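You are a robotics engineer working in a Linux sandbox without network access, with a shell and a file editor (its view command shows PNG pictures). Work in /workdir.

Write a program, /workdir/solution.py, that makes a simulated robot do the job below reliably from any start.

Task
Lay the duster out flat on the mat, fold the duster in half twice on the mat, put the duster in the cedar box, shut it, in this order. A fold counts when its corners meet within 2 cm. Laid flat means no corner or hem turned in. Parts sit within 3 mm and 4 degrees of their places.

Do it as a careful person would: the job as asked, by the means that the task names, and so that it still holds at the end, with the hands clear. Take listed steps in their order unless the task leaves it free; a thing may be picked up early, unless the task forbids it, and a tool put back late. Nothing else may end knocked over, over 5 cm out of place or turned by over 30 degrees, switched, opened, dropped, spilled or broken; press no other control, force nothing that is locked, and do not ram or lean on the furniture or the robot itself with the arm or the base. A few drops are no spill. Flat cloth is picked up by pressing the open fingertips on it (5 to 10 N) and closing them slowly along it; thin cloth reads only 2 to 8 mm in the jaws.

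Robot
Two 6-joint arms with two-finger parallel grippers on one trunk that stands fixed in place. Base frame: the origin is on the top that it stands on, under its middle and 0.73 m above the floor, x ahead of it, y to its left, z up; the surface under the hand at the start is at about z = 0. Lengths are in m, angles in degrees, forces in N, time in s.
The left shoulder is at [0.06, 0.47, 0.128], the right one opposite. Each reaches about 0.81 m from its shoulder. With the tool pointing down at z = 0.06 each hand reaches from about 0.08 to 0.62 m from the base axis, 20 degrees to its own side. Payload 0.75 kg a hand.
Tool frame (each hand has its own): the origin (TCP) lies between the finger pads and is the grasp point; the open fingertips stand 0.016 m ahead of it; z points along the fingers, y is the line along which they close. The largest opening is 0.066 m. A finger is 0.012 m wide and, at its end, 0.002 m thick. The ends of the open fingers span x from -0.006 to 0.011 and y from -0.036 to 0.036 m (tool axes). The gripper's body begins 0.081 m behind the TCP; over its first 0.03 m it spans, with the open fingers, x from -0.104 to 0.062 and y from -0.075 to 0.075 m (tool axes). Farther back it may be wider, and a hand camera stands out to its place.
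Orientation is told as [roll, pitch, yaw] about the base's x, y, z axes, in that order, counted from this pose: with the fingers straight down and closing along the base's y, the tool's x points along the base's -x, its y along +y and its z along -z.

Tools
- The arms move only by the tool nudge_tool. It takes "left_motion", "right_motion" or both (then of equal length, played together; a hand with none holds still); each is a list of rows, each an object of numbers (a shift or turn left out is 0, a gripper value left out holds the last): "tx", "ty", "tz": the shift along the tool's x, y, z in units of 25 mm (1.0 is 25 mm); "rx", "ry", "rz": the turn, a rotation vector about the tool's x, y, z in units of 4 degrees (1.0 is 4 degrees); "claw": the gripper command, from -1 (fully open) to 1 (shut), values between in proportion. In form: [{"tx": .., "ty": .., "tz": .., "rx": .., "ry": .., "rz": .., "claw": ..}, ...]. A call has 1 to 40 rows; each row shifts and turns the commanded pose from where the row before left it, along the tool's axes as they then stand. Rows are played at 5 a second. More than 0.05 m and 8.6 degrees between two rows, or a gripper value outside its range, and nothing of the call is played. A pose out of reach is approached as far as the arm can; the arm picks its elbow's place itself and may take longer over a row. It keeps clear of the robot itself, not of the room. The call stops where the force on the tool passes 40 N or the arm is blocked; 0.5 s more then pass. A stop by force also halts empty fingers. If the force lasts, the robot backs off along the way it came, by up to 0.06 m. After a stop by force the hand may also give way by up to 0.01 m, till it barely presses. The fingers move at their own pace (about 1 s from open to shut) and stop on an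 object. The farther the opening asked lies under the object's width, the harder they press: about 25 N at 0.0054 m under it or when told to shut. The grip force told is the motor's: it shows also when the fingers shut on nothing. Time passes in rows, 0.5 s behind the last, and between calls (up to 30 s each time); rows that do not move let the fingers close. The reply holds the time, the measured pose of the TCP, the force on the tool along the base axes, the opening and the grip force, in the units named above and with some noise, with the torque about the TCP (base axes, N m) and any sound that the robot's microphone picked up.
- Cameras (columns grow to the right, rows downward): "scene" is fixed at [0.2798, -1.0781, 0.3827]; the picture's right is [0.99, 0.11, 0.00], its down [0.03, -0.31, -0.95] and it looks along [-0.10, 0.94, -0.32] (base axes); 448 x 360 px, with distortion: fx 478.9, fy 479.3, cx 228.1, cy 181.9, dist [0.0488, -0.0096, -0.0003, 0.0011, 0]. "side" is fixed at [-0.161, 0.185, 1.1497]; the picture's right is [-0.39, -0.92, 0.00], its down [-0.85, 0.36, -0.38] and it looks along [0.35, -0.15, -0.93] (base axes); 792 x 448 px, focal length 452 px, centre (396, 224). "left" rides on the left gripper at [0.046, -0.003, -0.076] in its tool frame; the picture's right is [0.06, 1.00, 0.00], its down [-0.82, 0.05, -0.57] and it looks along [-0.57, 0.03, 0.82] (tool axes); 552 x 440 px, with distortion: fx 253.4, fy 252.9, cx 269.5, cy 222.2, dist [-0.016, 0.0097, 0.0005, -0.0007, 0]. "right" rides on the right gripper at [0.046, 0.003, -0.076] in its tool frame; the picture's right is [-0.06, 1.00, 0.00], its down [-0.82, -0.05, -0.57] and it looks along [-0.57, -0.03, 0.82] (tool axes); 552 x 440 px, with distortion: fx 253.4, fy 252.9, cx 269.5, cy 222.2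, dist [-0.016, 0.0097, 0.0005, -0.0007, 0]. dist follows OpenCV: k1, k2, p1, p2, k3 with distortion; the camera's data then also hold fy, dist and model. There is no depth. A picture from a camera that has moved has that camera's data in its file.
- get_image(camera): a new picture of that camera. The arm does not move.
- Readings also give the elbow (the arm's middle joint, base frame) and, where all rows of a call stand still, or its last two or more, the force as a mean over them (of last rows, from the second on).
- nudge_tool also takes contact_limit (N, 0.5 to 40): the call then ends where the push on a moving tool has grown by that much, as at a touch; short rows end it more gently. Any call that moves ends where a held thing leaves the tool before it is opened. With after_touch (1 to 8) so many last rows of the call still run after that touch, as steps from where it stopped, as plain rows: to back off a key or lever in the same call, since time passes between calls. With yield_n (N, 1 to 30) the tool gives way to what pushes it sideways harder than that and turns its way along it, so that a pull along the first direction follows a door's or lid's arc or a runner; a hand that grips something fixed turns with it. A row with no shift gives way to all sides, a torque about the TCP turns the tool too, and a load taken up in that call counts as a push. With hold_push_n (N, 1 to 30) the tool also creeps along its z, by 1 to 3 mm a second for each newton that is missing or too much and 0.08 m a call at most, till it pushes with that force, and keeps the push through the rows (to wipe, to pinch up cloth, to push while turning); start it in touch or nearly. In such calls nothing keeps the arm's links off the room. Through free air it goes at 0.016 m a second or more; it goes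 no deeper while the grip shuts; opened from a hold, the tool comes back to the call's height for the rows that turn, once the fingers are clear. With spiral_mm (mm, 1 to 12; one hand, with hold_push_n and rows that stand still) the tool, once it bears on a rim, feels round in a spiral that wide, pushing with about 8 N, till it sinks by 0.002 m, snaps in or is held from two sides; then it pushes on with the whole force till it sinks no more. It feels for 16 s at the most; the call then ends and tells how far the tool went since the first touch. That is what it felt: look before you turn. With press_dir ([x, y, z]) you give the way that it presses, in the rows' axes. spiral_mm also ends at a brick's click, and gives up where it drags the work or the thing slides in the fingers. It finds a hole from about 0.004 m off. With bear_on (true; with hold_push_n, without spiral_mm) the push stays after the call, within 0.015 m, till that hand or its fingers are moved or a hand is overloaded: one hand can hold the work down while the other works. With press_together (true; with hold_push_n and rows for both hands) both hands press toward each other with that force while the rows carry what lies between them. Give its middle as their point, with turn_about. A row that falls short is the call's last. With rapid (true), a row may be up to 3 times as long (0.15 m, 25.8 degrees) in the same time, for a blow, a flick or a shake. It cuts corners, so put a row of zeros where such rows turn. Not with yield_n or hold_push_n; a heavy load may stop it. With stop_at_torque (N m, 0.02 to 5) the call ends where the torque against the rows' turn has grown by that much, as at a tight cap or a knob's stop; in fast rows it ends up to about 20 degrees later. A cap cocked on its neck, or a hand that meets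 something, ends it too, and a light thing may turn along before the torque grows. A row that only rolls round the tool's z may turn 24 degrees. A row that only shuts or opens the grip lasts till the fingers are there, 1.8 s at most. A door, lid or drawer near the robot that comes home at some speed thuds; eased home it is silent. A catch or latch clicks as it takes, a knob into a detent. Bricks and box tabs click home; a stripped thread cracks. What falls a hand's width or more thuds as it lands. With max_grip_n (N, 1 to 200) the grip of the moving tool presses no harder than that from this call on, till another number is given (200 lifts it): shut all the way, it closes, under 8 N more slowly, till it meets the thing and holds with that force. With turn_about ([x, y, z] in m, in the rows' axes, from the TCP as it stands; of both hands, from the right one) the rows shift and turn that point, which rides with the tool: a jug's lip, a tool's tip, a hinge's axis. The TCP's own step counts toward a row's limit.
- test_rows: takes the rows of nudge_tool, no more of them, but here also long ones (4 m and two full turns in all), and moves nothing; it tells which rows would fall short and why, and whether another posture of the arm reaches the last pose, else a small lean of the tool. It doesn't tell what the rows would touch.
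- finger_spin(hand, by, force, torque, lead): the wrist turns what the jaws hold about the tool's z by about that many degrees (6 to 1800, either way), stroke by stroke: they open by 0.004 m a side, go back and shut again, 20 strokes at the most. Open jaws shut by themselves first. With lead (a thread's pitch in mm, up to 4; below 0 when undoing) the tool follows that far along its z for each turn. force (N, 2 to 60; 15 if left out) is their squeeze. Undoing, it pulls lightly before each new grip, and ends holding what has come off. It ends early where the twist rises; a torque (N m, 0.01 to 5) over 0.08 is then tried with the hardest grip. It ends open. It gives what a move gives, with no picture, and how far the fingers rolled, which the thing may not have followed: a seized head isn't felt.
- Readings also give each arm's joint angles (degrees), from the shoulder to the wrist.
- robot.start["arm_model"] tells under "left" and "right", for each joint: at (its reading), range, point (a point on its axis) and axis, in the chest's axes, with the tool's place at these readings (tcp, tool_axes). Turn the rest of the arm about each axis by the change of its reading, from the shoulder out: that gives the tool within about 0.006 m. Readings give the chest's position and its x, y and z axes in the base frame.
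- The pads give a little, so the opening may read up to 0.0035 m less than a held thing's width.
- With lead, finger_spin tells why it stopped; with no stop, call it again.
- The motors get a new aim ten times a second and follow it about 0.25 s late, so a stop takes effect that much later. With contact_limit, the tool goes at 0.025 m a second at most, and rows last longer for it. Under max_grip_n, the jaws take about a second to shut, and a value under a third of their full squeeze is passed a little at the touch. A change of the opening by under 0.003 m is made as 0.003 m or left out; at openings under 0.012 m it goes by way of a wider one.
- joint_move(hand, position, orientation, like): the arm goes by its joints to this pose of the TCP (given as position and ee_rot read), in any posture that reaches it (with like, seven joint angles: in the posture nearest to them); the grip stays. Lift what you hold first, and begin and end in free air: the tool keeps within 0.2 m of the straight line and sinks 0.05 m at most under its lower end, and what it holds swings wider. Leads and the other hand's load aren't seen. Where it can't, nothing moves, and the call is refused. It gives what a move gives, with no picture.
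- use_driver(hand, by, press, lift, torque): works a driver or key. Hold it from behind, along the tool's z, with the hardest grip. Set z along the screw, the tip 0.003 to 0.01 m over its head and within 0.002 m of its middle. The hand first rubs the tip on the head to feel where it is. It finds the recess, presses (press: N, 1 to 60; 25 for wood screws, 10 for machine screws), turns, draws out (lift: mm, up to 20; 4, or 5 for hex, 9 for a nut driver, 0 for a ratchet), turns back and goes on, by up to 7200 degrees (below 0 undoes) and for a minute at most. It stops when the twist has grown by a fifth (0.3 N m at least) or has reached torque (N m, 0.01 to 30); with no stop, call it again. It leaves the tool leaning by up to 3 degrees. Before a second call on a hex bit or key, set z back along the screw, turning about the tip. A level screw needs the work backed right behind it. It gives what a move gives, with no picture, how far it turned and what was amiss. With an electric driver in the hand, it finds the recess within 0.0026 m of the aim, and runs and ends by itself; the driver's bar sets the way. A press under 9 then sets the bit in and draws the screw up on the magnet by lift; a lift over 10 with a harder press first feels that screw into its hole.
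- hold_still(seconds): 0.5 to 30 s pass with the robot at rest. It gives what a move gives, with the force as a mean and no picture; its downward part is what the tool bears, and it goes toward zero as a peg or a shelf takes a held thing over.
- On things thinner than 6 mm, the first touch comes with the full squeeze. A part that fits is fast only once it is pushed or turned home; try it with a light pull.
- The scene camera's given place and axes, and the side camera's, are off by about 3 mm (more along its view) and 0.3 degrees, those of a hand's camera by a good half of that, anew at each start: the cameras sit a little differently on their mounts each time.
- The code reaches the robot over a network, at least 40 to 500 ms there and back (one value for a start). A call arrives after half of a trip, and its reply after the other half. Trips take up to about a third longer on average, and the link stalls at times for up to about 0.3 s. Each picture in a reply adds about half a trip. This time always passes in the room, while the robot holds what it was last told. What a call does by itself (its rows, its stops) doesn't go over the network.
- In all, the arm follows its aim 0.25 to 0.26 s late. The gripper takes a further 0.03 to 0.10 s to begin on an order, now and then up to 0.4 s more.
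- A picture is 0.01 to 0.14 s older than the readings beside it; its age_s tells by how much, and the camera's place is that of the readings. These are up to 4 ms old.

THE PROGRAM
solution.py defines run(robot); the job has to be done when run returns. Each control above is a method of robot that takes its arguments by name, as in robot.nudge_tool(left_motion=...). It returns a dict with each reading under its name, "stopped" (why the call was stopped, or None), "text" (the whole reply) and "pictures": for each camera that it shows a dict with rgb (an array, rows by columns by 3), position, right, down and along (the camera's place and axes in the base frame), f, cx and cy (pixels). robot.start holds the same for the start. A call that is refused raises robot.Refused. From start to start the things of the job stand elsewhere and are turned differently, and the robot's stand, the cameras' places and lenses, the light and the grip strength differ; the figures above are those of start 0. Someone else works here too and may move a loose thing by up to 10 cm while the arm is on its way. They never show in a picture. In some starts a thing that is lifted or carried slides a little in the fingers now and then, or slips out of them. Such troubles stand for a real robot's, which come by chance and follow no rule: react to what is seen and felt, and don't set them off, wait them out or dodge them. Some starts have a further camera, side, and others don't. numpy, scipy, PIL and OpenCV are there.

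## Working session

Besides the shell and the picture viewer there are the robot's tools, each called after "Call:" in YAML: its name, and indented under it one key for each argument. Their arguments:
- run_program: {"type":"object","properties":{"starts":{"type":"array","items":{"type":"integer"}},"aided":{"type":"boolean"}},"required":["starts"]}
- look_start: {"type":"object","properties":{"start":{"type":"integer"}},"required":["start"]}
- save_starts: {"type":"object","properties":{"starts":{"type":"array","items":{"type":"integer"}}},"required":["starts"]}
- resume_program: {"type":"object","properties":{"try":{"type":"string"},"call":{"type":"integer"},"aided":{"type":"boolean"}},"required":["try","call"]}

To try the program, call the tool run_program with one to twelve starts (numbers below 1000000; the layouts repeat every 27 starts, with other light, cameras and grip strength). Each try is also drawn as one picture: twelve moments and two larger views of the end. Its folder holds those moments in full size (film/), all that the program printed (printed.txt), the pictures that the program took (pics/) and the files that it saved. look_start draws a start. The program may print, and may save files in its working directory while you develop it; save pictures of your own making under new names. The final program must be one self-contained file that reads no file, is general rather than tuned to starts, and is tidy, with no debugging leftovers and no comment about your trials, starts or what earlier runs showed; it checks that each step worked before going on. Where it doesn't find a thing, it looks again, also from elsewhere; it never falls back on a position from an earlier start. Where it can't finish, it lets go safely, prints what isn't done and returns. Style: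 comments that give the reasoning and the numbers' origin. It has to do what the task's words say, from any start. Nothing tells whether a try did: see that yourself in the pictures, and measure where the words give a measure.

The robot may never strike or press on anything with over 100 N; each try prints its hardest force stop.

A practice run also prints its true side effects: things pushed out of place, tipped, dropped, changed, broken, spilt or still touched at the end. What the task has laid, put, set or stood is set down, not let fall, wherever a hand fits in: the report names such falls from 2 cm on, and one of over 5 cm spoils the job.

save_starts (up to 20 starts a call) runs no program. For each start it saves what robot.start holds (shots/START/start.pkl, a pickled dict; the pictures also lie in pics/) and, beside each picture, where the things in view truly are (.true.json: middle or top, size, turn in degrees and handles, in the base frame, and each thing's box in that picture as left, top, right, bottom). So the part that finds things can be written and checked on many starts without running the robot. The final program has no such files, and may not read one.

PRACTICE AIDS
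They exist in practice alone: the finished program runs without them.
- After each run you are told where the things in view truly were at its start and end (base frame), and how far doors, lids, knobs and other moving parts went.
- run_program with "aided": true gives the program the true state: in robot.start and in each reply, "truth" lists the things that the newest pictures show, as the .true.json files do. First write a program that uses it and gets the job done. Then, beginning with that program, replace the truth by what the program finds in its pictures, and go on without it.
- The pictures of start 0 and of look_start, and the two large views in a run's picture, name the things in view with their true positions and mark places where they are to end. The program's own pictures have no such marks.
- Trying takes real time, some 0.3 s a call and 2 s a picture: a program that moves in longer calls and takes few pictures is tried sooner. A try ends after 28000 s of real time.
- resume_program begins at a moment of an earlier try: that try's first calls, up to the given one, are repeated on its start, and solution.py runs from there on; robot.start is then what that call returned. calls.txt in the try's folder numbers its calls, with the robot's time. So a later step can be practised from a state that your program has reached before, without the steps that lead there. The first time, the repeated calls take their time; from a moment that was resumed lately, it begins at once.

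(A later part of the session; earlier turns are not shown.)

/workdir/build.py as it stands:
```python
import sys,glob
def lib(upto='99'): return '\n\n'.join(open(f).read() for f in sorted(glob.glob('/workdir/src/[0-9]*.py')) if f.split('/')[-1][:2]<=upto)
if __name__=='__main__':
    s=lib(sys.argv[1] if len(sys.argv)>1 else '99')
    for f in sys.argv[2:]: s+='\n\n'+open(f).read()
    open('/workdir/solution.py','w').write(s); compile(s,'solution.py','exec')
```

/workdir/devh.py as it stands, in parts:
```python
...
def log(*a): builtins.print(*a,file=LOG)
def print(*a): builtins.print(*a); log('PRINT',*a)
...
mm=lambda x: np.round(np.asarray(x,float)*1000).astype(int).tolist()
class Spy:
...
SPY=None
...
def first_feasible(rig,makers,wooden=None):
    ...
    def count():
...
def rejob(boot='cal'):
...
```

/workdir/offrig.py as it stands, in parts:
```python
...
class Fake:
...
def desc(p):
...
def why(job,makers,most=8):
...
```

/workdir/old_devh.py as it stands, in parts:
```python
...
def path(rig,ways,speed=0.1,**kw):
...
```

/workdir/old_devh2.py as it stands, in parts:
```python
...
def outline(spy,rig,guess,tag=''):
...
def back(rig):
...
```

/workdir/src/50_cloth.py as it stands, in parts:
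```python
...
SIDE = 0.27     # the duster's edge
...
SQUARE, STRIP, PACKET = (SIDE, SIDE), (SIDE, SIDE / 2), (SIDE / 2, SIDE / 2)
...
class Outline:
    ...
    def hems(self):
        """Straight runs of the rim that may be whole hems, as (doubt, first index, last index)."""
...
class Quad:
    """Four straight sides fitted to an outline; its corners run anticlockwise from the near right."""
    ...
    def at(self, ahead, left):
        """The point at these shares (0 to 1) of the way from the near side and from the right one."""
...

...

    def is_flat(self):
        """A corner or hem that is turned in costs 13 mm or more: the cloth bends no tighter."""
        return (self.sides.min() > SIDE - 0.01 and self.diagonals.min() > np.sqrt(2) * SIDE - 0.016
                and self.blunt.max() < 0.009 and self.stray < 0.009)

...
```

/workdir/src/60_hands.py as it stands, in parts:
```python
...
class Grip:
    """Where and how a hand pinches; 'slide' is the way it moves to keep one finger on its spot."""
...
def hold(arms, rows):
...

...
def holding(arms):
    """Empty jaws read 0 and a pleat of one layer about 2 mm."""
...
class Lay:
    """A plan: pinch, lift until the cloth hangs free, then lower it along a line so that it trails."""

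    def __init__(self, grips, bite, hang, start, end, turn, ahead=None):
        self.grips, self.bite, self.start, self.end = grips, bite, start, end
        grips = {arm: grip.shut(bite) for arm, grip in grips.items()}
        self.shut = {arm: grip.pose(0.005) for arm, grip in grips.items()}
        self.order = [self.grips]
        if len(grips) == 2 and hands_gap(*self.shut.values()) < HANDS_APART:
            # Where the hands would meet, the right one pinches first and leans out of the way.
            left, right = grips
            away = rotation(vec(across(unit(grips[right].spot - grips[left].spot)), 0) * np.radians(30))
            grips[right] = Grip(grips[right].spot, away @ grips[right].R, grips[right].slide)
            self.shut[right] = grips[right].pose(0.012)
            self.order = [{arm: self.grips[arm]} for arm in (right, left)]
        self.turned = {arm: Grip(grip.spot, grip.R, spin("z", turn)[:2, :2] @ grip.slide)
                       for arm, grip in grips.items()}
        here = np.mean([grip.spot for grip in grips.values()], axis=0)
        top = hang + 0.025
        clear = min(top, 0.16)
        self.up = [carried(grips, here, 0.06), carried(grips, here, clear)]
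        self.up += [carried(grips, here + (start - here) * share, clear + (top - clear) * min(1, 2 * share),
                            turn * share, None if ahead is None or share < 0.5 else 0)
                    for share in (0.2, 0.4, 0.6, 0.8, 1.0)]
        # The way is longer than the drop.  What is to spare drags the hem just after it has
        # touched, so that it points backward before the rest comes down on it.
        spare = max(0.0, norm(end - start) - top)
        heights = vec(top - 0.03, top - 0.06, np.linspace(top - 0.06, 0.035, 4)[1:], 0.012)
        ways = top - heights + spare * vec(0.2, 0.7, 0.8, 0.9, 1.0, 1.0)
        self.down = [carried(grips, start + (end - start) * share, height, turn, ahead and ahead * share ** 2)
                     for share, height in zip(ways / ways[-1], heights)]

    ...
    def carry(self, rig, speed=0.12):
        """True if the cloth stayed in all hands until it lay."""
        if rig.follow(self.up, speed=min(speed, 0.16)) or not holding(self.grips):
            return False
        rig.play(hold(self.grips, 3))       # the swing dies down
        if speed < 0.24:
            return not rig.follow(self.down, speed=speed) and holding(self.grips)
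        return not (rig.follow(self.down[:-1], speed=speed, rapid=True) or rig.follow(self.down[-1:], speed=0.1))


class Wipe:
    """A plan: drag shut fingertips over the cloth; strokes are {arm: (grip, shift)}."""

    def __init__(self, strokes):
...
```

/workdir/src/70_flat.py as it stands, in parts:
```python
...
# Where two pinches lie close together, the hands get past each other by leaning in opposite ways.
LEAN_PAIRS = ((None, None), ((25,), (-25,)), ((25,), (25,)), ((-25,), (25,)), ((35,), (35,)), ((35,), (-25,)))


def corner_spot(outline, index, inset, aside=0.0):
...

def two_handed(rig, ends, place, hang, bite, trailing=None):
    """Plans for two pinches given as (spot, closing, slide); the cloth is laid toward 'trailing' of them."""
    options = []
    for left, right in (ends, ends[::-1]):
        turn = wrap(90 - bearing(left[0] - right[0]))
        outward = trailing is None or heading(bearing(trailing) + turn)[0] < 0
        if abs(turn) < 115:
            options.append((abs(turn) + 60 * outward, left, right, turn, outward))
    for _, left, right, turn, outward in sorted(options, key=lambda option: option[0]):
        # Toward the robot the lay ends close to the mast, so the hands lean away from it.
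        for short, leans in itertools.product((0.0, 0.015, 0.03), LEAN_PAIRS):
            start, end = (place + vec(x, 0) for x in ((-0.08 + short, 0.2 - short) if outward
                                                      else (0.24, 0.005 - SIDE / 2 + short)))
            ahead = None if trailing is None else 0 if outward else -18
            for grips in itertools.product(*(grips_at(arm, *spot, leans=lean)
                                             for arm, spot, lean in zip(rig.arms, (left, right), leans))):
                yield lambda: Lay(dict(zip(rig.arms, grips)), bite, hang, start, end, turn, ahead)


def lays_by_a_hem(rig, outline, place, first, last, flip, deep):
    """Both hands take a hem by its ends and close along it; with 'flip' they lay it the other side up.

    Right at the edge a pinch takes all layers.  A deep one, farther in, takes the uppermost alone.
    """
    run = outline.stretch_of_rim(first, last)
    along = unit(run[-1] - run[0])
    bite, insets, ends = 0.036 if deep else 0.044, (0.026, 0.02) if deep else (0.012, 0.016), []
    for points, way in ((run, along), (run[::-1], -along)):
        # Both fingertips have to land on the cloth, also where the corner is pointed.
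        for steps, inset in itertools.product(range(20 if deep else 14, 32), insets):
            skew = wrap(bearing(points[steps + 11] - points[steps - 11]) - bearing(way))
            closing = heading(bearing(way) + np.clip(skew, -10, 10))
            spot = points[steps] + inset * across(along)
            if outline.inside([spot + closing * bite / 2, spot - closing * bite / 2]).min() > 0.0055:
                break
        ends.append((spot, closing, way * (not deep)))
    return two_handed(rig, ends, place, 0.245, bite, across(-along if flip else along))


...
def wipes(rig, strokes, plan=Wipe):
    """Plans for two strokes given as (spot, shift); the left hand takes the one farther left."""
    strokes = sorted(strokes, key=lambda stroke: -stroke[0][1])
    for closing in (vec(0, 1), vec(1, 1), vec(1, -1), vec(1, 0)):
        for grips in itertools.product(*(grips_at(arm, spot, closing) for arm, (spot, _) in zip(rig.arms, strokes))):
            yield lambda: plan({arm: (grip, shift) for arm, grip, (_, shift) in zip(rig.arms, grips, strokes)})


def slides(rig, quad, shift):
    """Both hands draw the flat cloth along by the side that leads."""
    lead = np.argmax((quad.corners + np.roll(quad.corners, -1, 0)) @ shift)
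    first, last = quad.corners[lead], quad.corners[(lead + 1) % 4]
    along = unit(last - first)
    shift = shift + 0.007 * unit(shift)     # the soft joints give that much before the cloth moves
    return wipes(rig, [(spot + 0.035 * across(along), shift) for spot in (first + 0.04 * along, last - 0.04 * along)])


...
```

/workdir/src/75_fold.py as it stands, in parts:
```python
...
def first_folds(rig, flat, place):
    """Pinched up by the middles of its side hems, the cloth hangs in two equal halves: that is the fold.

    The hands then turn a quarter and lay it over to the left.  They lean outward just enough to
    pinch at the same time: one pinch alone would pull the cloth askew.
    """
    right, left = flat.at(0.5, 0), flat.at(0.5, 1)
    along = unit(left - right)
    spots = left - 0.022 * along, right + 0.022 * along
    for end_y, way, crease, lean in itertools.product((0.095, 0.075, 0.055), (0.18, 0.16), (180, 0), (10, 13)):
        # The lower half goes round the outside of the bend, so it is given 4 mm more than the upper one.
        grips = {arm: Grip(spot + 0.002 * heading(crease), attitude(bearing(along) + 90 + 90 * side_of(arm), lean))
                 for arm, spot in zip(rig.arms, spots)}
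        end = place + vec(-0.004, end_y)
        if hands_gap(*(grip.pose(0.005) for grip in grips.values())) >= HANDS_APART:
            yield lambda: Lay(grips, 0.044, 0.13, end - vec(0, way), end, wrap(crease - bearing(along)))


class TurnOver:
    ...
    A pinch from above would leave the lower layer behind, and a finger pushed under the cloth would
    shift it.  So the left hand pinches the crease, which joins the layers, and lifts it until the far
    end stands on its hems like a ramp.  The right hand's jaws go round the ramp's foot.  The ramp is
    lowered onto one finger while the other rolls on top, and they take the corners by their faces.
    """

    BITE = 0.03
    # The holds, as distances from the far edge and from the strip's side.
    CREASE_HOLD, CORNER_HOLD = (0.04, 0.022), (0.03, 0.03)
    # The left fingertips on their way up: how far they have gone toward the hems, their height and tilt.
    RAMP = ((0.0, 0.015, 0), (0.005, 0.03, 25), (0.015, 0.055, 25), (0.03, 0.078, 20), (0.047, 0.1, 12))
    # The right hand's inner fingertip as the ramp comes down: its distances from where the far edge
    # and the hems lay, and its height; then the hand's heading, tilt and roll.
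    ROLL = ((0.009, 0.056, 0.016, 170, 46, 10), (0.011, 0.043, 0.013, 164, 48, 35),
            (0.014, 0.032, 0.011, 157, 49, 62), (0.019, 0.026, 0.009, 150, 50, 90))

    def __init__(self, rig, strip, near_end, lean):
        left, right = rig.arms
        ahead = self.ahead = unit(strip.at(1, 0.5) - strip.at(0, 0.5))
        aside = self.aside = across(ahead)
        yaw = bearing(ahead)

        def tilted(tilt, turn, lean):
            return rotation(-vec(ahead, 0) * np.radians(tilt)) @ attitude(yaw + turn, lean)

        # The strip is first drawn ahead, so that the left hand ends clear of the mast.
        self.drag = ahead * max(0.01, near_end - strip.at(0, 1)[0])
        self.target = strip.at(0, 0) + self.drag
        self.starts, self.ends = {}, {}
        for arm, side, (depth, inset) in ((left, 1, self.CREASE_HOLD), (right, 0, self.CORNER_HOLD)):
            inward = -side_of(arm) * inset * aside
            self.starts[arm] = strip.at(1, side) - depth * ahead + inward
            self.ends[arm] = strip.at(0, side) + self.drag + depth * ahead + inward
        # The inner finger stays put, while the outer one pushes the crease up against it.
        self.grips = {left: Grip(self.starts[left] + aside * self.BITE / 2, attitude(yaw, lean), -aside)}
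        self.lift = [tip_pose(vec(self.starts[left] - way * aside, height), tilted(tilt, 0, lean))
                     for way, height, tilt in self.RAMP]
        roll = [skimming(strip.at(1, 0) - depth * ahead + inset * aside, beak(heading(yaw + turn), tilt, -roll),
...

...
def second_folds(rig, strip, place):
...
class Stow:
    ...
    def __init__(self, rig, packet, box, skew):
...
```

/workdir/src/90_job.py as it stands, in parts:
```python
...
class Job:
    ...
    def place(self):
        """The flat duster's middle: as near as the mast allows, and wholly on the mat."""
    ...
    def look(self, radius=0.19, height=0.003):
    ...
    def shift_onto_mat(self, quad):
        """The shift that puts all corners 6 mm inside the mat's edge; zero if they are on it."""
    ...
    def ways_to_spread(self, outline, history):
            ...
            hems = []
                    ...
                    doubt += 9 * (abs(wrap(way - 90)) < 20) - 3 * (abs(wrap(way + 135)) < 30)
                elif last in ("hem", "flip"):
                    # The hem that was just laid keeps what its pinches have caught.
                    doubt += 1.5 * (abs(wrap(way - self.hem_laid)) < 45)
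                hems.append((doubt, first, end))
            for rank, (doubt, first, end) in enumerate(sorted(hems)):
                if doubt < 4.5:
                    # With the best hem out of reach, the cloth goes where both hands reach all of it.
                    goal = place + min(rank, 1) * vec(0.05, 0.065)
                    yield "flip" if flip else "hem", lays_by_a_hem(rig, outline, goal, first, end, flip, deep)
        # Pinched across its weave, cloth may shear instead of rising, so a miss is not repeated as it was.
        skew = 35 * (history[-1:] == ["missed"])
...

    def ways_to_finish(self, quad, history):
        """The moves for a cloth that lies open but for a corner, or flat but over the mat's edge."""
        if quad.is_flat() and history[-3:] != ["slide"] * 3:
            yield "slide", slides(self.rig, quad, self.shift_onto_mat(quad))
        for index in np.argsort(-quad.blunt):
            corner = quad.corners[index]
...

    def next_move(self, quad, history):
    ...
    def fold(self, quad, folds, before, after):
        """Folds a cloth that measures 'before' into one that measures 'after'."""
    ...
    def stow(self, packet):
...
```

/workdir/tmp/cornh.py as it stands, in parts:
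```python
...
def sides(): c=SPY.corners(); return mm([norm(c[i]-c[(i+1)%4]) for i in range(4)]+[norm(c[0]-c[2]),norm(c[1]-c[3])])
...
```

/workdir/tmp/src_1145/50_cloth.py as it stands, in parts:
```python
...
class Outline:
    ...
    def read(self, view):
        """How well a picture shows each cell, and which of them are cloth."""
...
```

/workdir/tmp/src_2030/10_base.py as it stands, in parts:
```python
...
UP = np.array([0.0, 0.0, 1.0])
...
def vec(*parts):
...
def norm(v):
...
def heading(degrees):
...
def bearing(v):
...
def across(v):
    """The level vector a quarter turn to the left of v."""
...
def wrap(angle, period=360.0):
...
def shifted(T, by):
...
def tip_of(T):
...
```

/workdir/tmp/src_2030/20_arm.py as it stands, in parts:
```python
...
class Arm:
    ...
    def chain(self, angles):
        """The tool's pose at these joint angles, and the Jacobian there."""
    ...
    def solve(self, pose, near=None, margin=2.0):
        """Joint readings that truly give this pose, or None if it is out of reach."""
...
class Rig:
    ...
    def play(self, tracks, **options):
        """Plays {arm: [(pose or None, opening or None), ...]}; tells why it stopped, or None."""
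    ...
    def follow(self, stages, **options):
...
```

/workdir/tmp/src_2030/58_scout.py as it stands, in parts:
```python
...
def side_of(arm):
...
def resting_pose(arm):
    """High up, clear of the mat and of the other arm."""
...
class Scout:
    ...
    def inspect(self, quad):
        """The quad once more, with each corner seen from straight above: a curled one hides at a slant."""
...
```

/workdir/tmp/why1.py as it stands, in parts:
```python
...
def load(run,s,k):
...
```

```bash
cd /workdir && rm -rf tmp/src_2200 && cp -r src tmp/src_2200 && cat tmp/why1.py && python3 - <<'EOF'
import re
def sub(f,a,b):
    s=open(f).read(); assert s.count(a)==1,(f,a,s.count(a)); open(f,'w').write(s.replace(a,b))
f='src/75_fold.py'
sub(f,"""        # The lower half goes round the outside of the bend, so it is given 4 mm more than the upper one.
        grips = {arm: Grip(spot + 0.002 * heading(crease),""","""        # The lower half goes round the outside of the bend, so it is given 7 mm more than the upper one.
        grips = {arm: Grip(spot + 0.0035 * heading(crease),""")
sub(f,"""            yield lambda: Lay(grips, 0.044, 0.13, end - vec(0, way), end, wrap(crease - bearing(along)))""",
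"""            # The cloth is let down till its corners touch before it moves on.  They are then dragged
            # over the mat for 4 cm, which keeps the lower ones from being rolled under.
            yield lambda: Lay(grips, 0.044, 0.13, end - vec(0, way), end, wrap(crease - bearing(along)), drop=0.022)""")
sub(f,"""    CREASE_HOLD, CORNER_HOLD = (0.04, 0.022), (0.03, 0.03)
""","""    CREASE_HOLD, CORNER_HOLD = (0.04, 0.022), (0.03, 0.03)
    # The stiff crease holds the upper half back and to the right, and the beak draws the corners
    # along as it leaves.  So each hand goes this much farther toward the robot and to the left.
    CREASE_LAG, CORNER_LAG = (0.0, 0.016), (0.012, 0.016)
""")
sub(f,"""        for arm, side, (depth, inset) in ((left, 1, self.CREASE_HOLD), (right, 0, self.CORNER_HOLD)):
            inward = -side_of(arm) * inset * aside
            self.starts[arm] = strip.at(1, side) - depth * ahead + inward
            self.ends[arm] = strip.at(0, side) + self.drag + depth * ahead + inward
""","""        for arm, side, (depth, inset), (back, over) in ((left, 1, self.CREASE_HOLD, self.CREASE_LAG),
                                                        (right, 0, self.CORNER_HOLD, self.CORNER_LAG)):
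            inward = -side_of(arm) * inset * aside
            self.starts[arm] = strip.at(1, side) - depth * ahead + inward
            self.ends[arm] = strip.at(0, side) + self.drag + (depth - back) * ahead + inward + over * aside
""")
f='src/60_hands.py'
sub(f,"def __init__(self, grips, bite, hang, start, end, turn, ahead=None):","def __init__(self, grips, bite, hang, start, end, turn, ahead=None, drop=0.0):")
sub(f,"""        spare = max(0.0, norm(end - start) - top)
        heights = vec(top - 0.03, top - 0.06, np.linspace(top - 0.06, 0.035, 4)[1:], 0.012)
        ways = top - heights + spare * vec(0.2, 0.7, 0.8, 0.9, 1.0, 1.0)
""","""        top -= drop
        spare = max(0.0, norm(end - start) - top)
        heights = vec(top, top - 0.03, np.linspace(top - 0.06, 0.035, 4), 0.012)
        ways = top - heights + spare * vec(0, 0.2 + 0.2 * (drop > 0), 0.7, 0.8, 0.9, 1.0, 1.0)
""")
sub(f,"""        rig.play(hold(self.grips, 3))       # the swing dies down
        if speed < 0.24:
            return not rig.follow(self.down, speed=speed) and holding(self.grips)
        return not (rig.follow(self.down[:-1], speed=speed, rapid=True) or rig.follow(self.down[-1:], speed=0.1))
""","""        if speed < 0.24:
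            rig.play(hold(self.grips, 3))       # the swing dies down
            return not rig.follow(self.down, speed=speed) and holding(self.grips)
        # A stretched arm hangs up to 2 cm low, and a hem that still lay on the mat would be rolled under.
        rig.play({arm: [(shifted(arm.aim, UP * (pose[2, 3] - arm.pose[2, 3]) * share), None) for share in (0.5, 1, 1)]
                  for arm, pose in self.up[-1].items()})
        return not (rig.follow(self.down[1:-1], speed=speed, rapid=True) or rig.follow(self.down[-1:], speed=0.1))
""")
f='src/70_flat.py'
sub(f,'''def two_handed(rig, ends, place, hang, bite, trailing=None):
    """Plans for two pinches given as (spot, closing, slide); the cloth is laid toward 'trailing' of them."""
    options = []
    for left, right in (ends, ends[::-1]):
        turn = wrap(90 - bearing(left[0] - right[0]))
        outward = trailing is None or heading(bearing(trailing) + turn)[0] < 0
        if abs(turn) < 115:
            options.append((abs(turn) + 60 * outward, left, right, turn, outward))
    for _, left, right, turn, outward in sorted(options, key=lambda option: option[0]):
''','''def two_handed(rig, ends, place, hang, bite, outward=True, trailing=None):
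    """Plans for two pinches given as (spot, closing, slide), laid away from the robot or toward it.

    The cloth is to end on the side of the pinches that 'trailing' points to now, or on either.
    """
    options = [(wrap(90 - bearing(left[0] - right[0])), left, right) for left, right in (ends, ends[::-1])]
    for turn, left, right in sorted(options, key=lambda option: abs(option[0])):
        if abs(turn) > 115 or (trailing is not None and (heading(bearing(trailing) + turn)[0] < 0) != outward):
            continue
''')
sub(f,"def lays_by_a_hem(rig, outline, place, first, last, flip, deep):","def lays_by_a_hem(rig, outline, place, first, last, outward, flip, deep):")
sub(f,"return two_handed(rig, ends, place, 0.245, bite, across(-along if flip else along))","return two_handed(rig, ends, place, 0.245, bite, outward, across(-along if flip else along))")
sub(f,'''    """Both hands draw the flat cloth along by the side that leads."""''','''    """Both hands draw the open cloth along by the side that leads, which also smooths it."""''')
sub(f,"""    return wipes(rig, [(spot + 0.035 * across(along), shift) for spot in (first + 0.04 * along, last - 0.04 * along)])
""","""    # They part by what ripples have taken from that side's length.
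    apart = along * max(0.0, SIDE - norm(last - first)) / 2
    return wipes(rig, [(first + 0.04 * along + 0.035 * across(along), shift - apart),
                       (last - 0.04 * along + 0.035 * across(along), shift + apart)])
""")
f='src/50_cloth.py'
sub(f,'''    def is_flat(self):''','''    def is_rippled(self):
        """Whether all corners are out, so that only ripples can keep the cloth from its shape."""
        return self.sides.min() > SIDE - 0.02 and self.blunt.max() < 0.0095 and self.stray < 0.011

    def is_flat(self):''')
f='src/90_job.py'
sub(f,"""                elif last in ("hem", "flip"):
                    # The hem that was just laid keeps what its pinches have caught.
                    doubt += 1.5 * (abs(wrap(way - self.hem_laid)) < 45)
                hems.append((doubt, first, end))
            for rank, (doubt, first, end) in enumerate(sorted(hems)):
                if doubt < 4.5:
                    # With the best hem out of reach, the cloth goes where both hands reach all of it.
                    goal = place + min(rank, 1) * vec(0.05, 0.065)
                    yield "flip" if flip else "hem", lays_by_a_hem(rig, outline, goal, first, end, flip, deep)
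""","""                elif last in ("hem", "flip") and outline.openness < 0.95:
                    # The hem that was just laid keeps what its pinches have caught.
                    doubt += 1.5 * (abs(wrap(way - self.hem_laid)) < 45)
                if doubt < 4.5:
                    # A lay toward the robot is the longer one, and drags the cloth smooth.  A flip
                    # leaves the held hem turned in, so it goes outward for that lay to follow.
                    hems += [(doubt + 2 * (outward != flip), first, end, outward) for outward in (False, True)]
            hems.sort()
            for _, first, end, outward in hems:
                # With the best hem out of reach, the cloth goes where both hands reach all of it.
                goal = place + (hems[0][1] != first and outline.openness < 0.95) * vec(0.05, 0.065)
                yield "flip" if flip else "hem", lays_by_a_hem(rig, outline, goal, first, end, outward, flip, deep)
""")
sub(f,'''        """The moves for a cloth that lies open but for a corner, or flat but over the mat's edge."""
        if quad.is_flat() and history[-3:] != ["slide"] * 3:
            yield "slide", slides(self.rig, quad, self.shift_onto_mat(quad))
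''','''        """The moves for a cloth that lies open, but with ripples, a curled corner or over the mat's edge."""
        if quad.is_rippled() and history[-3:] != ["slide"] * 3:
            shift = self.shift_onto_mat(quad)
            if not quad.is_flat() and norm(shift) < 0.03:
                # Once it slides, it springs back into shape.  The mat leaves room for that to the side.
                shift = shift + vec(0, 0.03 * np.sign(self.place[1] - 0.015 - quad.middle[1]))
            yield "slide", slides(self.rig, quad, shift)
''')
EOF
grep -n "HEMS" runs/095_start6[1679]/log.txt | cut -c1-160 | head -70
```

```text
import sys; sys.path.insert(0,'/workdir')
from offrig import *
import offrig
def fj(n):
    job=Job(Fake(n if n<40 else n-27)); errors,mat,model,grey=pickle.load(open('/workdir/tmp/cal%d.pkl'%n,'rb')); job.scout.calibration.mat=mat
    st=dict(job.rig.robot.start); st['arm_model']=model
    for a in job.rig.arms:
        a.__init__(a.name,st)
        a.errors=errors[a.name]; a.command_angles=a.angles=a.solve(resting_pose(a)); a.command=a.read_pose=a.chain(a.angles)[0]
    return job
def load(run,s,k):
    job=fj(s); o=pickle.load(open('/workdir/runs/%s_start%d/out%03d.pkl'%(run,s,k),'rb')); return job,synth(job,o['rim']),o
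if __name__=='__main__':
  for s,k in((38,4),(38,6),(38,12),(40,3),(40,5),(41,5)):
    job,o,_=load('084',s,k)
    for d,a,b in o.hems()[:3]:
        way=bearing(o.rim[b]-o.rim[a])
        if abs(wrap(way+135))<30:
            print(s,k,round(d,1),mm(o.rim[a]),mm(o.rim[b])); why(job,lays_by_a_hem(job.rig,o,job.place,a,b,False,False),14); break
runs/095_start61/log.txt:30:HEMS [(8.2, 215, -98), (9.1, 197, 115)]
runs/095_start61/log.txt:52:HEMS [(4.2, 237, -78)]
runs/095_start61/log.txt:86:HEMS [(1.0, 266, -126), (1.7, 254, -38), (5.4, 275, -133)]
runs/095_start61/log.txt:126:HEMS [(0.4, 272, 0), (1.2, 251, -89), (1.8, 251, 92), (2.4, 245, -175)]
runs/095_start61/log.txt:152:HEMS [(0.5, 269, 3), (1.1, 255, -90), (2.0, 245, 90), (2.2, 244, -173)]
runs/095_start61/log.txt:200:HEMS [(2.0, 255, 85), (2.6, 239, 175), (3.3, 255, -85), (4.8, 269, 88)]
runs/095_start61/log.txt:246:HEMS [(1.4, 272, -91), (2.6, 267, 85), (2.6, 225, 4), (5.9, 237, -176)]
runs/095_start61/log.txt:274:HEMS [(1.2, 270, -90), (3.3, 215, 2), (4.9, 253, -177), (5.1, 181, 94)]
runs/095_start61/log.txt:306:HEMS [(1.3, 272, -89), (3.4, 213, 3), (5.0, 254, -176), (5.1, 183, 93)]
runs/095_start61/log.txt:333:HEMS [(0.7, 264, -88), (1.2, 258, -179), (3.3, 217, 0), (4.9, 183, 96)]
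runs/095_start61/log.txt:374:HEMS [(1.1, 266, 86), (1.2, 271, -92), (2.6, 223, -5), (3.0, 225, 173)]
runs/095_start61/log.txt:412:HEMS [(0.7, 269, 87), (1.0, 262, 178), (2.3, 236, -90), (3.6, 215, -4)]
runs/095_start61/log.txt:445:HEMS [(0.9, 267, 85), (1.0, 263, 177), (2.8, 234, -90), (3.6, 214, -3)]
runs/095_start61/log.txt:487:HEMS [(0.8, 265, 89), (1.0, 260, 178), (1.3, 260, -91), (1.3, 264, -2)]
runs/095_start61/log.txt:520:HEMS [(0.9, 263, 89), (1.0, 260, 177), (1.1, 268, -2), (1.1, 262, -92)]
runs/095_start66/log.txt:28:HEMS [(10.0, 163, 123), (10.4, 163, -89)]
runs/095_start66/log.txt:51:HEMS [(3.7, 247, 83), (5.4, 171, -73), (7.8, 190, -67), (8.9, 169, -130)]
runs/095_start66/log.txt:96:HEMS [(6.9, 234, -129), (8.2, 183, -50)]
runs/095_start66/log.txt:134:HEMS [(1.0, 266, -2), (1.0, 262, 179), (1.5, 248, -89), (1.6, 258, 91)]
runs/095_start66/log.txt:177:HEMS [(1.2, 261, -3), (1.2, 261, 179), (1.4, 251, -89), (1.4, 263, 90)]
runs/095_start66/log.txt:224:HEMS [(0.6, 270, 0), (0.6, 265, -90), (0.9, 263, -179), (1.3, 267, 91)]
runs/095_start66/log.txt:250:HEMS [(0.6, 263, -92), (0.9, 267, 2), (1.1, 257, 89), (1.1, 257, -178)]
runs/095_start66/log.txt:293:HEMS [(0.6, 269, -92), (2.3, 242, 88), (2.8, 219, 176), (4.2, 195, -2)]
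runs/095_start66/log.txt:332:HEMS [(0.8, 264, -90), (1.2, 276, 4), (1.2, 254, 94), (1.4, 256, -177)]
runs/095_start66/log.txt:374:HEMS [(0.8, 271, 176), (2.0, 235, -91), (2.5, 248, 81), (2.8, 239, -5)]
runs/095_start66/log.txt:407:HEMS [(2.0, 252, -95), (3.6, 230, -1), (3.7, 218, 89), (5.2, 253, 2)]
runs/095_start66/log.txt:445:HEMS [(0.3, 269, -88), (0.8, 262, -177), (1.7, 261, 91), (3.9, 259, 4)]
runs/095_start66/log.txt:472:HEMS [(0.5, 266, -88), (1.0, 261, -177), (1.5, 263, 91), (3.7, 260, 3)]
runs/095_start66/log.txt:513:HEMS [(0.3, 268, -4), (0.4, 268, -92), (1.4, 257, 87), (1.6, 271, 173)]
runs/095_start66/log.txt:538:HEMS [(0.5, 266, -94), (0.6, 268, 0), (1.1, 259, 178), (1.5, 262, 87)]
runs/095_start66/log.txt:587:HEMS [(0.8, 260, -88), (2.2, 225, 0), (2.3, 243, 92), (3.9, 204, -177)]
runs/095_start67/log.txt:30:HEMS [(8.8, 209, -84), (11.8, 173, 130)]
runs/095_start67/log.txt:52:HEMS [(2.3, 253, 75), (3.4, 238, -79), (6.8, 254, -72)]
runs/095_start67/log.txt:88:HEMS [(3.3, 228, -34), (5.2, 182, -126), (5.3, 259, -132), (6.3, 270, 91)]
runs/095_start67/log.txt:133:HEMS [(0.9, 265, 175), (1.2, 265, -89), (1.5, 253, -1), (1.6, 254, 87)]
runs/095_start67/log.txt:214:HEMS [(0.8, 262, -94), (1.0, 256, 176), (4.3, 206, -7), (4.6, 198, 89)]
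runs/095_start67/log.txt:242:HEMS [(1.0, 260, -94), (1.0, 260, 176), (4.2, 206, -6), (4.6, 198, 89)]
runs/095_start67/log.txt:286:HEMS [(1.0, 262, 0), (1.2, 269, -91), (1.8, 250, 90), (2.9, 231, 179)]
runs/095_start67/log.txt:313:HEMS [(1.1, 267, 1), (1.3, 261, -93), (2.5, 239, -177), (2.5, 241, 87)]
runs/095_start67/log.txt:343:HEMS [(1.2, 262, 2), (1.3, 265, -93), (2.5, 241, 87), (2.6, 237, -177)]
runs/095_start67/log.txt:384:HEMS [(2.0, 238, -101), (2.2, 253, 82), (3.9, 211, 174), (4.4, 194, -11)]
runs/095_start67/log.txt:424:HEMS [(0.9, 267, -94), (1.1, 264, -2), (1.1, 265, 176), (1.5, 263, 85)]
runs/095_start67/log.txt:451:HEMS [(0.8, 265, -95), (1.1, 268, 175), (1.1, 262, -4), (1.5, 263, 83)]
runs/095_start69/log.txt:30:HEMS [(7.3, 170, 164), (7.9, 203, -61)]
runs/095_start69/log.txt:54:HEMS [(2.4, 266, 68), (3.5, 278, -68), (5.3, 178, 143)]
runs/095_start69/log.txt:96:HEMS [(4.0, 215, -127), (4.3, 210, -38), (5.9, 270, -117), (6.1, 266, -49)]
runs/095_start69/log.txt:137:HEMS [(4.0, 210, -85), (4.3, 210, 7), (6.0, 266, -74), (6.5, 263, -4)]
runs/095_start69/log.txt:171:HEMS [(4.1, 212, -45), (4.3, 218, -133), (5.9, 263, -54), (6.5, 264, -123)]
runs/095_start69/log.txt:209:HEMS [(1.1, 267, -3), (2.3, 291, 154), (5.0, 199, -83)]
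runs/095_start69/log.txt:250:HEMS [(0.6, 271, 88), (1.0, 268, -2), (2.2, 230, -93), (4.3, 263, -173)]
runs/095_start69/log.txt:298:HEMS [(1.3, 258, 90), (3.0, 247, -91), (4.4, 213, 5), (4.6, 246, 6)]
runs/095_start69/log.txt:340:HEMS [(0.9, 264, 90), (2.1, 266, -174), (2.7, 250, -81), (6.9, 230, 2)]
runs/095_start69/log.txt:370:HEMS [(0.9, 264, 90), (1.9, 254, -177), (2.5, 264, -84), (4.7, 227, 2)]
runs/095_start69/log.txt:397:HEMS [(0.8, 263, 94), (1.2, 260, 0), (1.2, 256, -178), (1.4, 253, -85)]
runs/095_start69/log.txt:440:HEMS [(0.6, 265, 176), (1.0, 264, 86), (1.0, 267, -93), (1.5, 264, -2)]
```

```bash
cd /workdir && python3 - <<'EOF'
def sub(f,a,b):
    s=open(f).read(); assert s.count(a)==1,(f,a,s.count(a)); open(f,'w').write(s.replace(a,b))
f='src/90_job.py'
sub(f,"""                if doubt < 4.5:
                    # A lay toward the robot is the longer one, and drags the cloth smooth.  A flip
                    # leaves the held hem turned in, so it goes outward for that lay to follow.
                    hems += [(doubt + 2 * (outward != flip), first, end, outward) for outward in (False, True)]
            hems.sort()
            for _, first, end, outward in hems:
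                # With the best hem out of reach, the cloth goes where both hands reach all of it.
                goal = place + (hems[0][1] != first and outline.openness < 0.95) * vec(0.05, 0.065)
""","""                # A lay toward the robot is the longer one, and drags the cloth smooth.  A flip leaves
                # the held hem turned in, so it goes outward for such a lay to follow.
                for outward, facing, cost in ((flip, -90, 0), (not flip, 90, 2)):
                    if doubt < 4.5 and abs(wrap(way - facing)) < MOST_TURN:
                        hems.append((doubt + cost, first, end, outward))
            for doubt, first, end, outward in sorted(hems):
                # With the best hem out of reach, the cloth goes where both hands reach all of it.
                goal = place + (doubt > min(hems)[0] + 0.7 and not outward) * vec(0.05, 0.065)
""")
f='src/70_flat.py'
sub(f,"if abs(turn) > 115 or","if abs(turn) > MOST_TURN or")
sub(f,"""LEAN_PAIRS = ((None, None), ((25,), (-25,)), ((25,), (25,)), ((-25,), (25,)), ((35,), (35,)), ((35,), (-25,)))
""","""LEAN_PAIRS = ((None, None), ((25,), (-25,)), ((25,), (25,)), ((-25,), (25,)), ((35,), (35,)), ((35,), (-25,)))
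MOST_TURN = 115     # of a cloth that hangs from both hands; beyond it the arms would cross
""")
EOF
cat > exp.py <<'EOF'
def main():
    job=rejob(); job.last_seen=vec(0.19,-0.15); SPY.kind='hem'
    q=Quad(job.look()); q=job.scout.inspect(q)
    try:
        q=job.fold(q,first_folds,SQUARE,STRIP); q=job.fold(q,second_folds,STRIP,PACKET); job.stow(q)
    except Trouble as t: log('TROUBLE',t)
EOF
python3 build.py 99 devh.py exp.py && cat > tmp/why6.py <<'EOF'
import sys; sys.path.insert(0,'/workdir/tmp')
import why1
from why1 import *
src=open('/workdir/offrig.py').read(); print(src)
EOF
python3 tmp/why6.py; ls shots | tr '\n' ' '; sed -n 155,166p runs/095_start65/calls.txt; grep -n "QUAD\|look" runs/095_start65/log.txt | sed -n 24,34p | cut -c1-100
```

```text
from off import *
np.set_printoptions(legacy='1.25')
mm=lambda x: np.round(np.asarray(x,float)*1000).astype(int).tolist()
class Fake:
    class Refused(Exception): pass
    def __init__(s,n): s.start=pickle.load(open('/workdir/shots/%d/start.pkl'%n,'rb'))
    def get_image(s,camera): return s.start
    def test_rows(s,**k): return dict(text='')
def fakejob(n=19):
    job=Job(Fake(n)); errors,mat,model,grey=pickle.load(open('/workdir/tmp/cal%d.pkl'%n,'rb')); job.scout.calibration.mat=mat
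    for a in job.rig.arms:
        a.errors=errors[a.name]; a.command_angles=a.angles=a.solve(resting_pose(a)); a.command=a.read_pose=a.chain(a.angles)[0]
    return job
def synth(job,poly):
    poly=np.array(poly,float); o=Outline(poly.mean(0),0.003,job.scout.wooden); m=np.zeros(o.orange.shape,np.uint8)
    cv2.fillPoly(m,[np.round((poly-o.chart.origin)/o.CELL)[:,::-1].astype(np.int32)],1); o.mask=m>0; o.looks=[]; return o.close()
def rect(c,a,b,t=0): return [c+spin('z',t)[:2,:2]@vec(x*a/2,y*b/2) for x,y in((-1,-1),(1,-1),(1,1),(-1,1))]
def desc(p):
    if p is None: return 'NONE'
    return str([(a.name[0],mm(g.spot),round(wrap(bearing(g.R[:,1])-90)),round(np.degrees(np.arccos(min(1,-g.R[2,2]))))) for a,g in p.grips.items()])+' '+str(mm(getattr(p,'start',0)))+str(mm(getattr(p,'end',0)))
def why(job,makers,most=8):
    rig=job.rig
    for make in itertools.islice(makers,most):
        try: p=make(); st=p.stages(rig)
        except Trouble as t: print('  trouble',t); continue
        bad=[(i,a.name[0],mm(tip_of(T))) for i,s in enumerate(st) for a,T in s.items() if not a.reaches(T,1.0)]
        pair={a:a.aim for a in rig.arms}; g=[]
        for s in st: pair={**pair,**s}; g.append(hands_gap(*pair.values()))
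        print(' ',desc(p),'clear',clears(st,job.scout.wooden),'unreach',bad,'gaps',mm(g))

0 1 10 11 12 13 14 15 16 17 18 19 2 20 21 22 23 24 25 26 27 28 29 3 30 31 32 33 34 35 36 37 38 39 4 5 6 7 8 9 155 270.3 s nudge_tool
156 270.5 s get_image
157 271.1 s test_rows
158 273.2 s nudge_tool
159 273.4 s get_image
160 274.2 s test_rows
161 276.3 s nudge_tool
162 276.5 s get_image
163 277.2 s test_rows
164 279.3 s nudge_tool
165 279.5 s get_image
166 282.2 s nudge_tool
135:QUAD 4 hem t208 #122 open 0.62 mid [175, -155] sides [283, 167, 238, 233] diag [270, 369] blunt 
177: #150 look 21 right 
179: #153 look 22 right 
180:QUAD 5 hem t267 #153 open 1.01 mid [195, -151] sides [271, 272, 265, 271] diag [383, 379] blunt 
182: #156 look 23 right 
184: #159 look 24 right 
186: #162 look 25 right 
188: #165 look 26 right 
189:QUAD 6 hem t279 #165 open 1.01 mid [196, -151] sides [271, 272, 265, 271] diag [384, 379] blunt 
205: #175 look 27 right pinched
209: #177 look 28 scene held
```

```bash
cd /workdir && cat off.py | head -20; cat > tmp/why6.py <<'EOF'
import sys,re; sys.path.insert(0,'/workdir/tmp')
import why1
from why1 import *
def fj2(n):
    job=Job(Fake(n%27)); errors,mat,model,grey=pickle.load(open('/workdir/tmp/cal%d.pkl'%n,'rb')); job.scout.calibration.mat=mat
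    st=dict(job.rig.robot.start); st['arm_model']=model
    for a in job.rig.arms:
        a.__init__(a.name,st)
        a.errors=errors[a.name]; a.command_angles=a.angles=a.solve(resting_pose(a)); a.command=a.read_pose=a.chain(a.angles)[0]
    job.scout.rest=lambda: None
    return job
why1.fj=fj2
if __name__=='__main__':
  for s,k,h in((61,3,['corner','ends']),(61,5,['hem','brush']),(61,6,['hem']),(64,5,['hem','brush']),(64,8,['brush','hem','brush']),(64,9,['flip']),(64,16,['hem','brush']),(66,4,['hem']),(66,8,['hem','brush']),(66,10,['flip','hem']),(67,4,['hem']),(69,7,['hem']),(69,8,['hem']),(69,11,['brush']),(71,5,['brush']),(62,8,['hem']),(68,7,['hem']),(62,4,['hem'])):
    job,o,_=load('095',s,k); q=Quad(o); job.hem_laid=90 if h[-1]=='flip' else -90
    if h[-1]=='brush': job.brushed=list(q.corners)
    kind,p=job.next_move(q,h); print(s,k,mm(q.blunt),kind,desc(p),mm(list(getattr(p,'shifts',{}).values())))
  job,o,_=load('095',65,6); p=first_feasible(job.rig,first_folds(job.rig,Quad(o),job.place),job.scout.wooden); print(desc(p)); print([mm(tip_of(s[job.rig.left])) for s in p.up+p.down])
  for s,k in((60,18),(62,12),(63,6),(65,7),(69,15)):
    job,o,_=load('095',s,k); why(job,second_folds(job.rig,Quad(o),job.place),1)
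EOF
python3 tmp/why6.py
```

```text
# offline access to the library
import build, pickle, glob, sys, time, warnings, json
exec(build.lib(),globals())
np.set_printoptions(precision=4,suppress=True,linewidth=180)
class FakeRobot:
    def __init__(s,start): s.start=start
61 3 [3, 1, 49, 40] hem [('l', [390, 18], -39, 0), ('r', [266, -151], 146, 0)] [457, -147][87, -147] []
61 5 [7, 2, 13, 2] hem [('l', [103, -55], -175, 0), ('r', [95, -258], 2, 0)] [457, -147][87, -147] []
61 6 [18, 7, 13, 7] hem [('l', [477, 8], 0, 20), ('r', [459, -193], -5, 0)] [137, -147][417, -147] []
64 5 [25, 5, 2, 2] hem [('l', [357, 27], -90, 0), ('r', [141, 23], -85, 0)] [456, -145][86, -145] []
64 8 [5, 19, 4, 1] flip [('l', [324, -35], -95, 25), ('r', [109, -19], 85, 25)] [136, -145][416, -145] []
64 9 [4, 4, 5, 18] hem [('l', [202, -90], 11, 0), ('r', [244, -277], 16, 0)] [456, -145][86, -145] []
64 16 [5, 1, 2, 1] hem [('l', [94, -250], -91, 38), ('r', [309, -252], 87, 0)] [456, -145][86, -145] []
66 4 [4, 8, 6, 3] brush [('l', [158, -113], 0, 0), ('r', [313, -268], 0, 0)] 00 [[0, 0, 0], [29, -29, 0]]
66 8 [4, 5, 1, 0] slide [('l', [169, 8], 0, 0), ('r', [158, -179], 0, 0)] 00 [[-53, 2, 0], [-53, -1, 0]]
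66 10 [5, 9, 4, 1] hem [('l', [89, -51], -172, 0), ('r', [83, -263], 0, 0)] [454, -153][84, -153] []
67 4 [3, 6, 2, 10] brush [('l', [84, 0], 0, 0), ('r', [235, -155], 0, 0)] 00 [[-31, 32, 0], [0, 0, 0]]
69 7 [6, 4, 2, 29] brush [('l', [128, -62], 0, 0), ('r', [249, -191], 0, 0)] 00 [[-56, 60, 0], [0, 0, 0]]
69 8 [15, 8, 6, 12] hem [('l', [404, -33], -1, 25), ('r', [409, -237], -8, 25)] [129, -147][409, -147] []
69 11 [3, 4, 1, 1] slide [('l', [181, -47], 0, 0), ('r', [195, -222], 0, 0)] 00 [[-93, 7, 0], [-92, -6, 0]]
71 5 [6, 0, 0, 8] hem [('l', [330, -24], -87, 25), ('r', [120, -37], -76, 25)] [509, -77][139, -77] []
62 8 [6, 3, 2, 1] hem [('l', [103, -32], -3, 0), ('r', [91, -242], -3, 0)] [460, -145][90, -145] []
68 7 [6, 20, 3, 20] hem [('l', [86, -216], -94, 35), ('r', [300, -214], 106, 35)] [463, -145][93, -145] []
62 4 [5, 3, 12, 4] hem [('l', [62, -55], -163, 0), ('r', [81, -239], 5, 0)] [510, -80][140, -80] []
[('l', [196, -37], -92, 10), ('r', [188, -264], 88, 10)] [207, -232][207, -52]
[[196, -37, 60], [196, -37, 155], [163, -58, 155], [133, -90, 155], [110, -132, 155], [96, -180, 155], [93, -232, 155], [93, -232, 133], [93, -180, 103], [93, -133, 73], [93, -114, 60], [93, -96, 48], [93, -77, 35], [93, -52, 12]]
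  [('l', [315, -57], -1, 30)] 00 clear True unreach [] gaps [257, 175, 102, 77, 100, 97, 59, 33, 25, 46, 17, 61, 54, 50, 51, 26, 20, 45, 43, 58, 56, 35, 20, 29, 22, 33, 57, 62]
  [('l', [302, -50], 1, 30)] 00 clear True unreach [] gaps [259, 179, 107, 84, 104, 100, 63, 38, 30, 47, 16, 65, 58, 54, 54, 29, 24, 46, 46, 61, 59, 35, 19, 27, 19, 29, 52, 56]
  [('l', [311, -56], -2, 30)] 00 clear True unreach [] gaps [257, 177, 104, 78, 102, 98, 60, 36, 29, 50, 18, 68, 61, 57, 56, 31, 27, 48, 49, 64, 61, 36, 19, 28, 20, 31, 56, 61]
  [('l', [305, -63], -2, 30)] 00 clear True unreach [] gaps [256, 173, 99, 70, 96, 93, 57, 34, 26, 50, 20, 66, 59, 55, 55, 29, 25, 49, 48, 63, 61, 37, 21, 30, 21, 32, 56, 62]
  [('l', [289, -46], 2, 30)] 00 clear True unreach [] gaps [259, 181, 111, 89, 107, 103, 64, 37, 27, 47, 18, 60, 53, 49, 50, 25, 19, 45, 42, 57, 56, 33, 18, 27, 20, 31, 56, 62]
```

```bash
cd /workdir && python3 - <<'EOF'
def sub(f,a,b):
    s=open(f).read(); assert s.count(a)==1,(f,a,s.count(a)); open(f,'w').write(s.replace(a,b))
f='src/70_flat.py'
sub(f,'''    """Plans for two strokes given as (spot, shift); the left hand takes the one farther left."""
    strokes = sorted(strokes, key=lambda stroke: -stroke[0][1])
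    for closing in (vec(0, 1), vec(1, 1), vec(1, -1), vec(1, 0)):
''','''    """Plans for two strokes given as (spot, shift); if it can, the left hand takes the one nearer to it."""
    pair = sorted(strokes, key=lambda stroke: norm(stroke[0] - rig.left.shoulder[:2]))
    for strokes, closing in itertools.product((pair, pair[::-1]), (vec(0, 1), vec(1, 1), vec(1, -1), vec(1, 0))):
''')
f='src/50_cloth.py'
sub(f,"return self.sides.min() > SIDE - 0.02 and self.blunt.max() < 0.0095 and self.stray < 0.011","return self.sides.min() > SIDE - 0.025 and self.blunt.max() < 0.0095 and self.stray < 0.011")
f='src/90_job.py'
sub(f,'''            shift = self.shift_onto_mat(quad)
            if not quad.is_flat() and norm(shift) < 0.03:
                # Once it slides, it springs back into shape.  The mat leaves room for that to the side.
                shift = shift + vec(0, 0.03 * np.sign(self.place[1] - 0.015 - quad.middle[1]))
            yield "slide", slides(self.rig, quad, shift)
''','''            shifts = [self.shift_onto_mat(quad)]
            if not quad.is_flat() and norm(shifts[0]) < 0.02:
                # Once it slides, it springs back into shape.  The mat leaves room for that to the side.
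                shifts = [shifts[0] + vec(0, 0.03 * np.sign(self.place[1] - 0.015 - quad.middle[1])), vec(0.03, 0)]
            for shift in shifts:
                yield "slide", slides(self.rig, quad, shift)
''')
EOF
python3 build.py 99 devh.py exp.py; python3 tmp/why6.py | head -18
```

```text
61 3 [3, 1, 49, 40] hem [('l', [390, 18], -39, 0), ('r', [266, -151], 146, 0)] [457, -147][87, -147] []
61 5 [7, 2, 13, 2] hem [('l', [103, -55], -175, 0), ('r', [95, -258], 2, 0)] [457, -147][87, -147] []
61 6 [18, 7, 13, 7] hem [('l', [477, 8], 0, 20), ('r', [459, -193], -5, 0)] [137, -147][417, -147] []
64 5 [25, 5, 2, 2] hem [('l', [357, 27], -90, 0), ('r', [141, 23], -85, 0)] [456, -145][86, -145] []
64 8 [5, 19, 4, 1] flip [('l', [324, -35], -95, 25), ('r', [109, -19], 85, 25)] [136, -145][416, -145] []
64 9 [4, 4, 5, 18] hem [('l', [202, -90], 11, 0), ('r', [244, -277], 16, 0)] [456, -145][86, -145] []
64 16 [5, 1, 2, 1] slide [('l', [311, -40], 0, 0), ('r', [299, -223], 0, 0)] 00 [[37, 4, 0], [37, -4, 0]]
66 4 [4, 8, 6, 3] brush [('l', [158, -113], 0, 0), ('r', [313, -268], 0, 0)] 00 [[0, 0, 0], [29, -29, 0]]
66 8 [4, 5, 1, 0] slide [('l', [169, 8], 0, 0), ('r', [158, -179], 0, 0)] 00 [[-53, 2, 0], [-53, -1, 0]]
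66 10 [5, 9, 4, 1] slide [('l', [299, -52], 0, 0), ('r', [313, -240], 0, 0)] 00 [[37, 1, 0], [37, -1, 0]]
67 4 [3, 6, 2, 10] brush [('l', [84, 0], 0, 0), ('r', [235, -155], 0, 0)] 00 [[-31, 32, 0], [0, 0, 0]]
69 7 [6, 4, 2, 29] brush [('l', [128, -62], 0, 0), ('r', [249, -191], 0, 0)] 00 [[-56, 60, 0], [0, 0, 0]]
69 8 [15, 8, 6, 12] hem [('l', [404, -33], -1, 25), ('r', [409, -237], -8, 25)] [129, -147][409, -147] []
69 11 [3, 4, 1, 1] slide [('l', [181, -47], 0, 0), ('r', [195, -222], 0, 0)] 00 [[-93, 7, 0], [-92, -6, 0]]
71 5 [6, 0, 0, 8] slide [('l', [319, -52], 0, 0), ('r', [316, -239], 0, 0)] 00 [[37, 1, 0], [37, -1, 0]]
62 8 [6, 3, 2, 1] hem [('l', [103, -32], -3, 0), ('r', [91, -242], -3, 0)] [460, -145][90, -145] []
68 7 [6, 20, 3, 20] hem [('l', [86, -216], -94, 35), ('r', [300, -214], 106, 35)] [463, -145][93, -145] []
62 4 [5, 3, 12, 4] hem [('l', [62, -55], -163, 0), ('r', [81, -239], 5, 0)] [510, -80][140, -80] []
```

```bash
cd /workdir && python3 - <<'EOF'
def sub(f,a,b):
    s=open(f).read(); assert s.count(a)==1,(f,a,s.count(a)); open(f,'w').write(s.replace(a,b))
f='src/90_job.py'
sub(f,'''            shifts = [self.shift_onto_mat(quad)]
            if not quad.is_flat() and norm(shifts[0]) < 0.02:
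                # Once it slides, it springs back into shape.  The mat leaves room for that to the side.
                shifts = [shifts[0] + vec(0, 0.03 * np.sign(self.place[1] - 0.015 - quad.middle[1])), vec(0.03, 0)]
            for shift in shifts:
                yield "slide", slides(self.rig, quad, shift)
''','''            # Once it slides, it springs back into shape; if it lies in its place, it is slid away and back.
            shift = self.shift_onto_mat(quad)
            yield "slide", slides(self.rig, quad, shift if norm(shift) > 0.02 * (not quad.is_flat()) else vec(0.03, 0))
''')
EOF
python3 build.py 99 devh.py exp.py; cat > tmp/why7.py <<'EOF'
import sys; sys.path.insert(0,'/workdir/tmp')
from why6 import *
job,o,_=load('095',66,4); q=Quad(o); print(mm(q.sides),mm(q.blunt),mm(q.stray),q.is_rippled(),mm(job.shift_onto_mat(q)),mm(q.corners))
why(job,slides(job.rig,q,vec(0.03,0)),3)
EOF
python3 tmp/why7.py
```

```text
[273, 268, 262, 258] [4, 8, 6, 3] 6 True [0, 0] [[70, -285], [342, -297], [335, -30], [72, -27]]
  [('l', [301, -71], 0, 0), ('r', [306, -258], 0, 0)] 00 clear True unreach [(6, 'l', [338, -69, 5])] gaps [259, 179, 101, 45, 36, 36, 38]
  [('l', [301, -71], 0, 0), ('r', [306, -258], -180, 0)] 00 clear True unreach [(6, 'l', [338, -69, 5])] gaps [233, 161, 102, 44, 36, 36, 38]
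  [('l', [301, -71], -180, 0), ('r', [306, -258], 0, 0)] 00 clear True unreach [(6, 'l', [338, -69, 5])] gaps [233, 145, 93, 45, 36, 36, 38]
```

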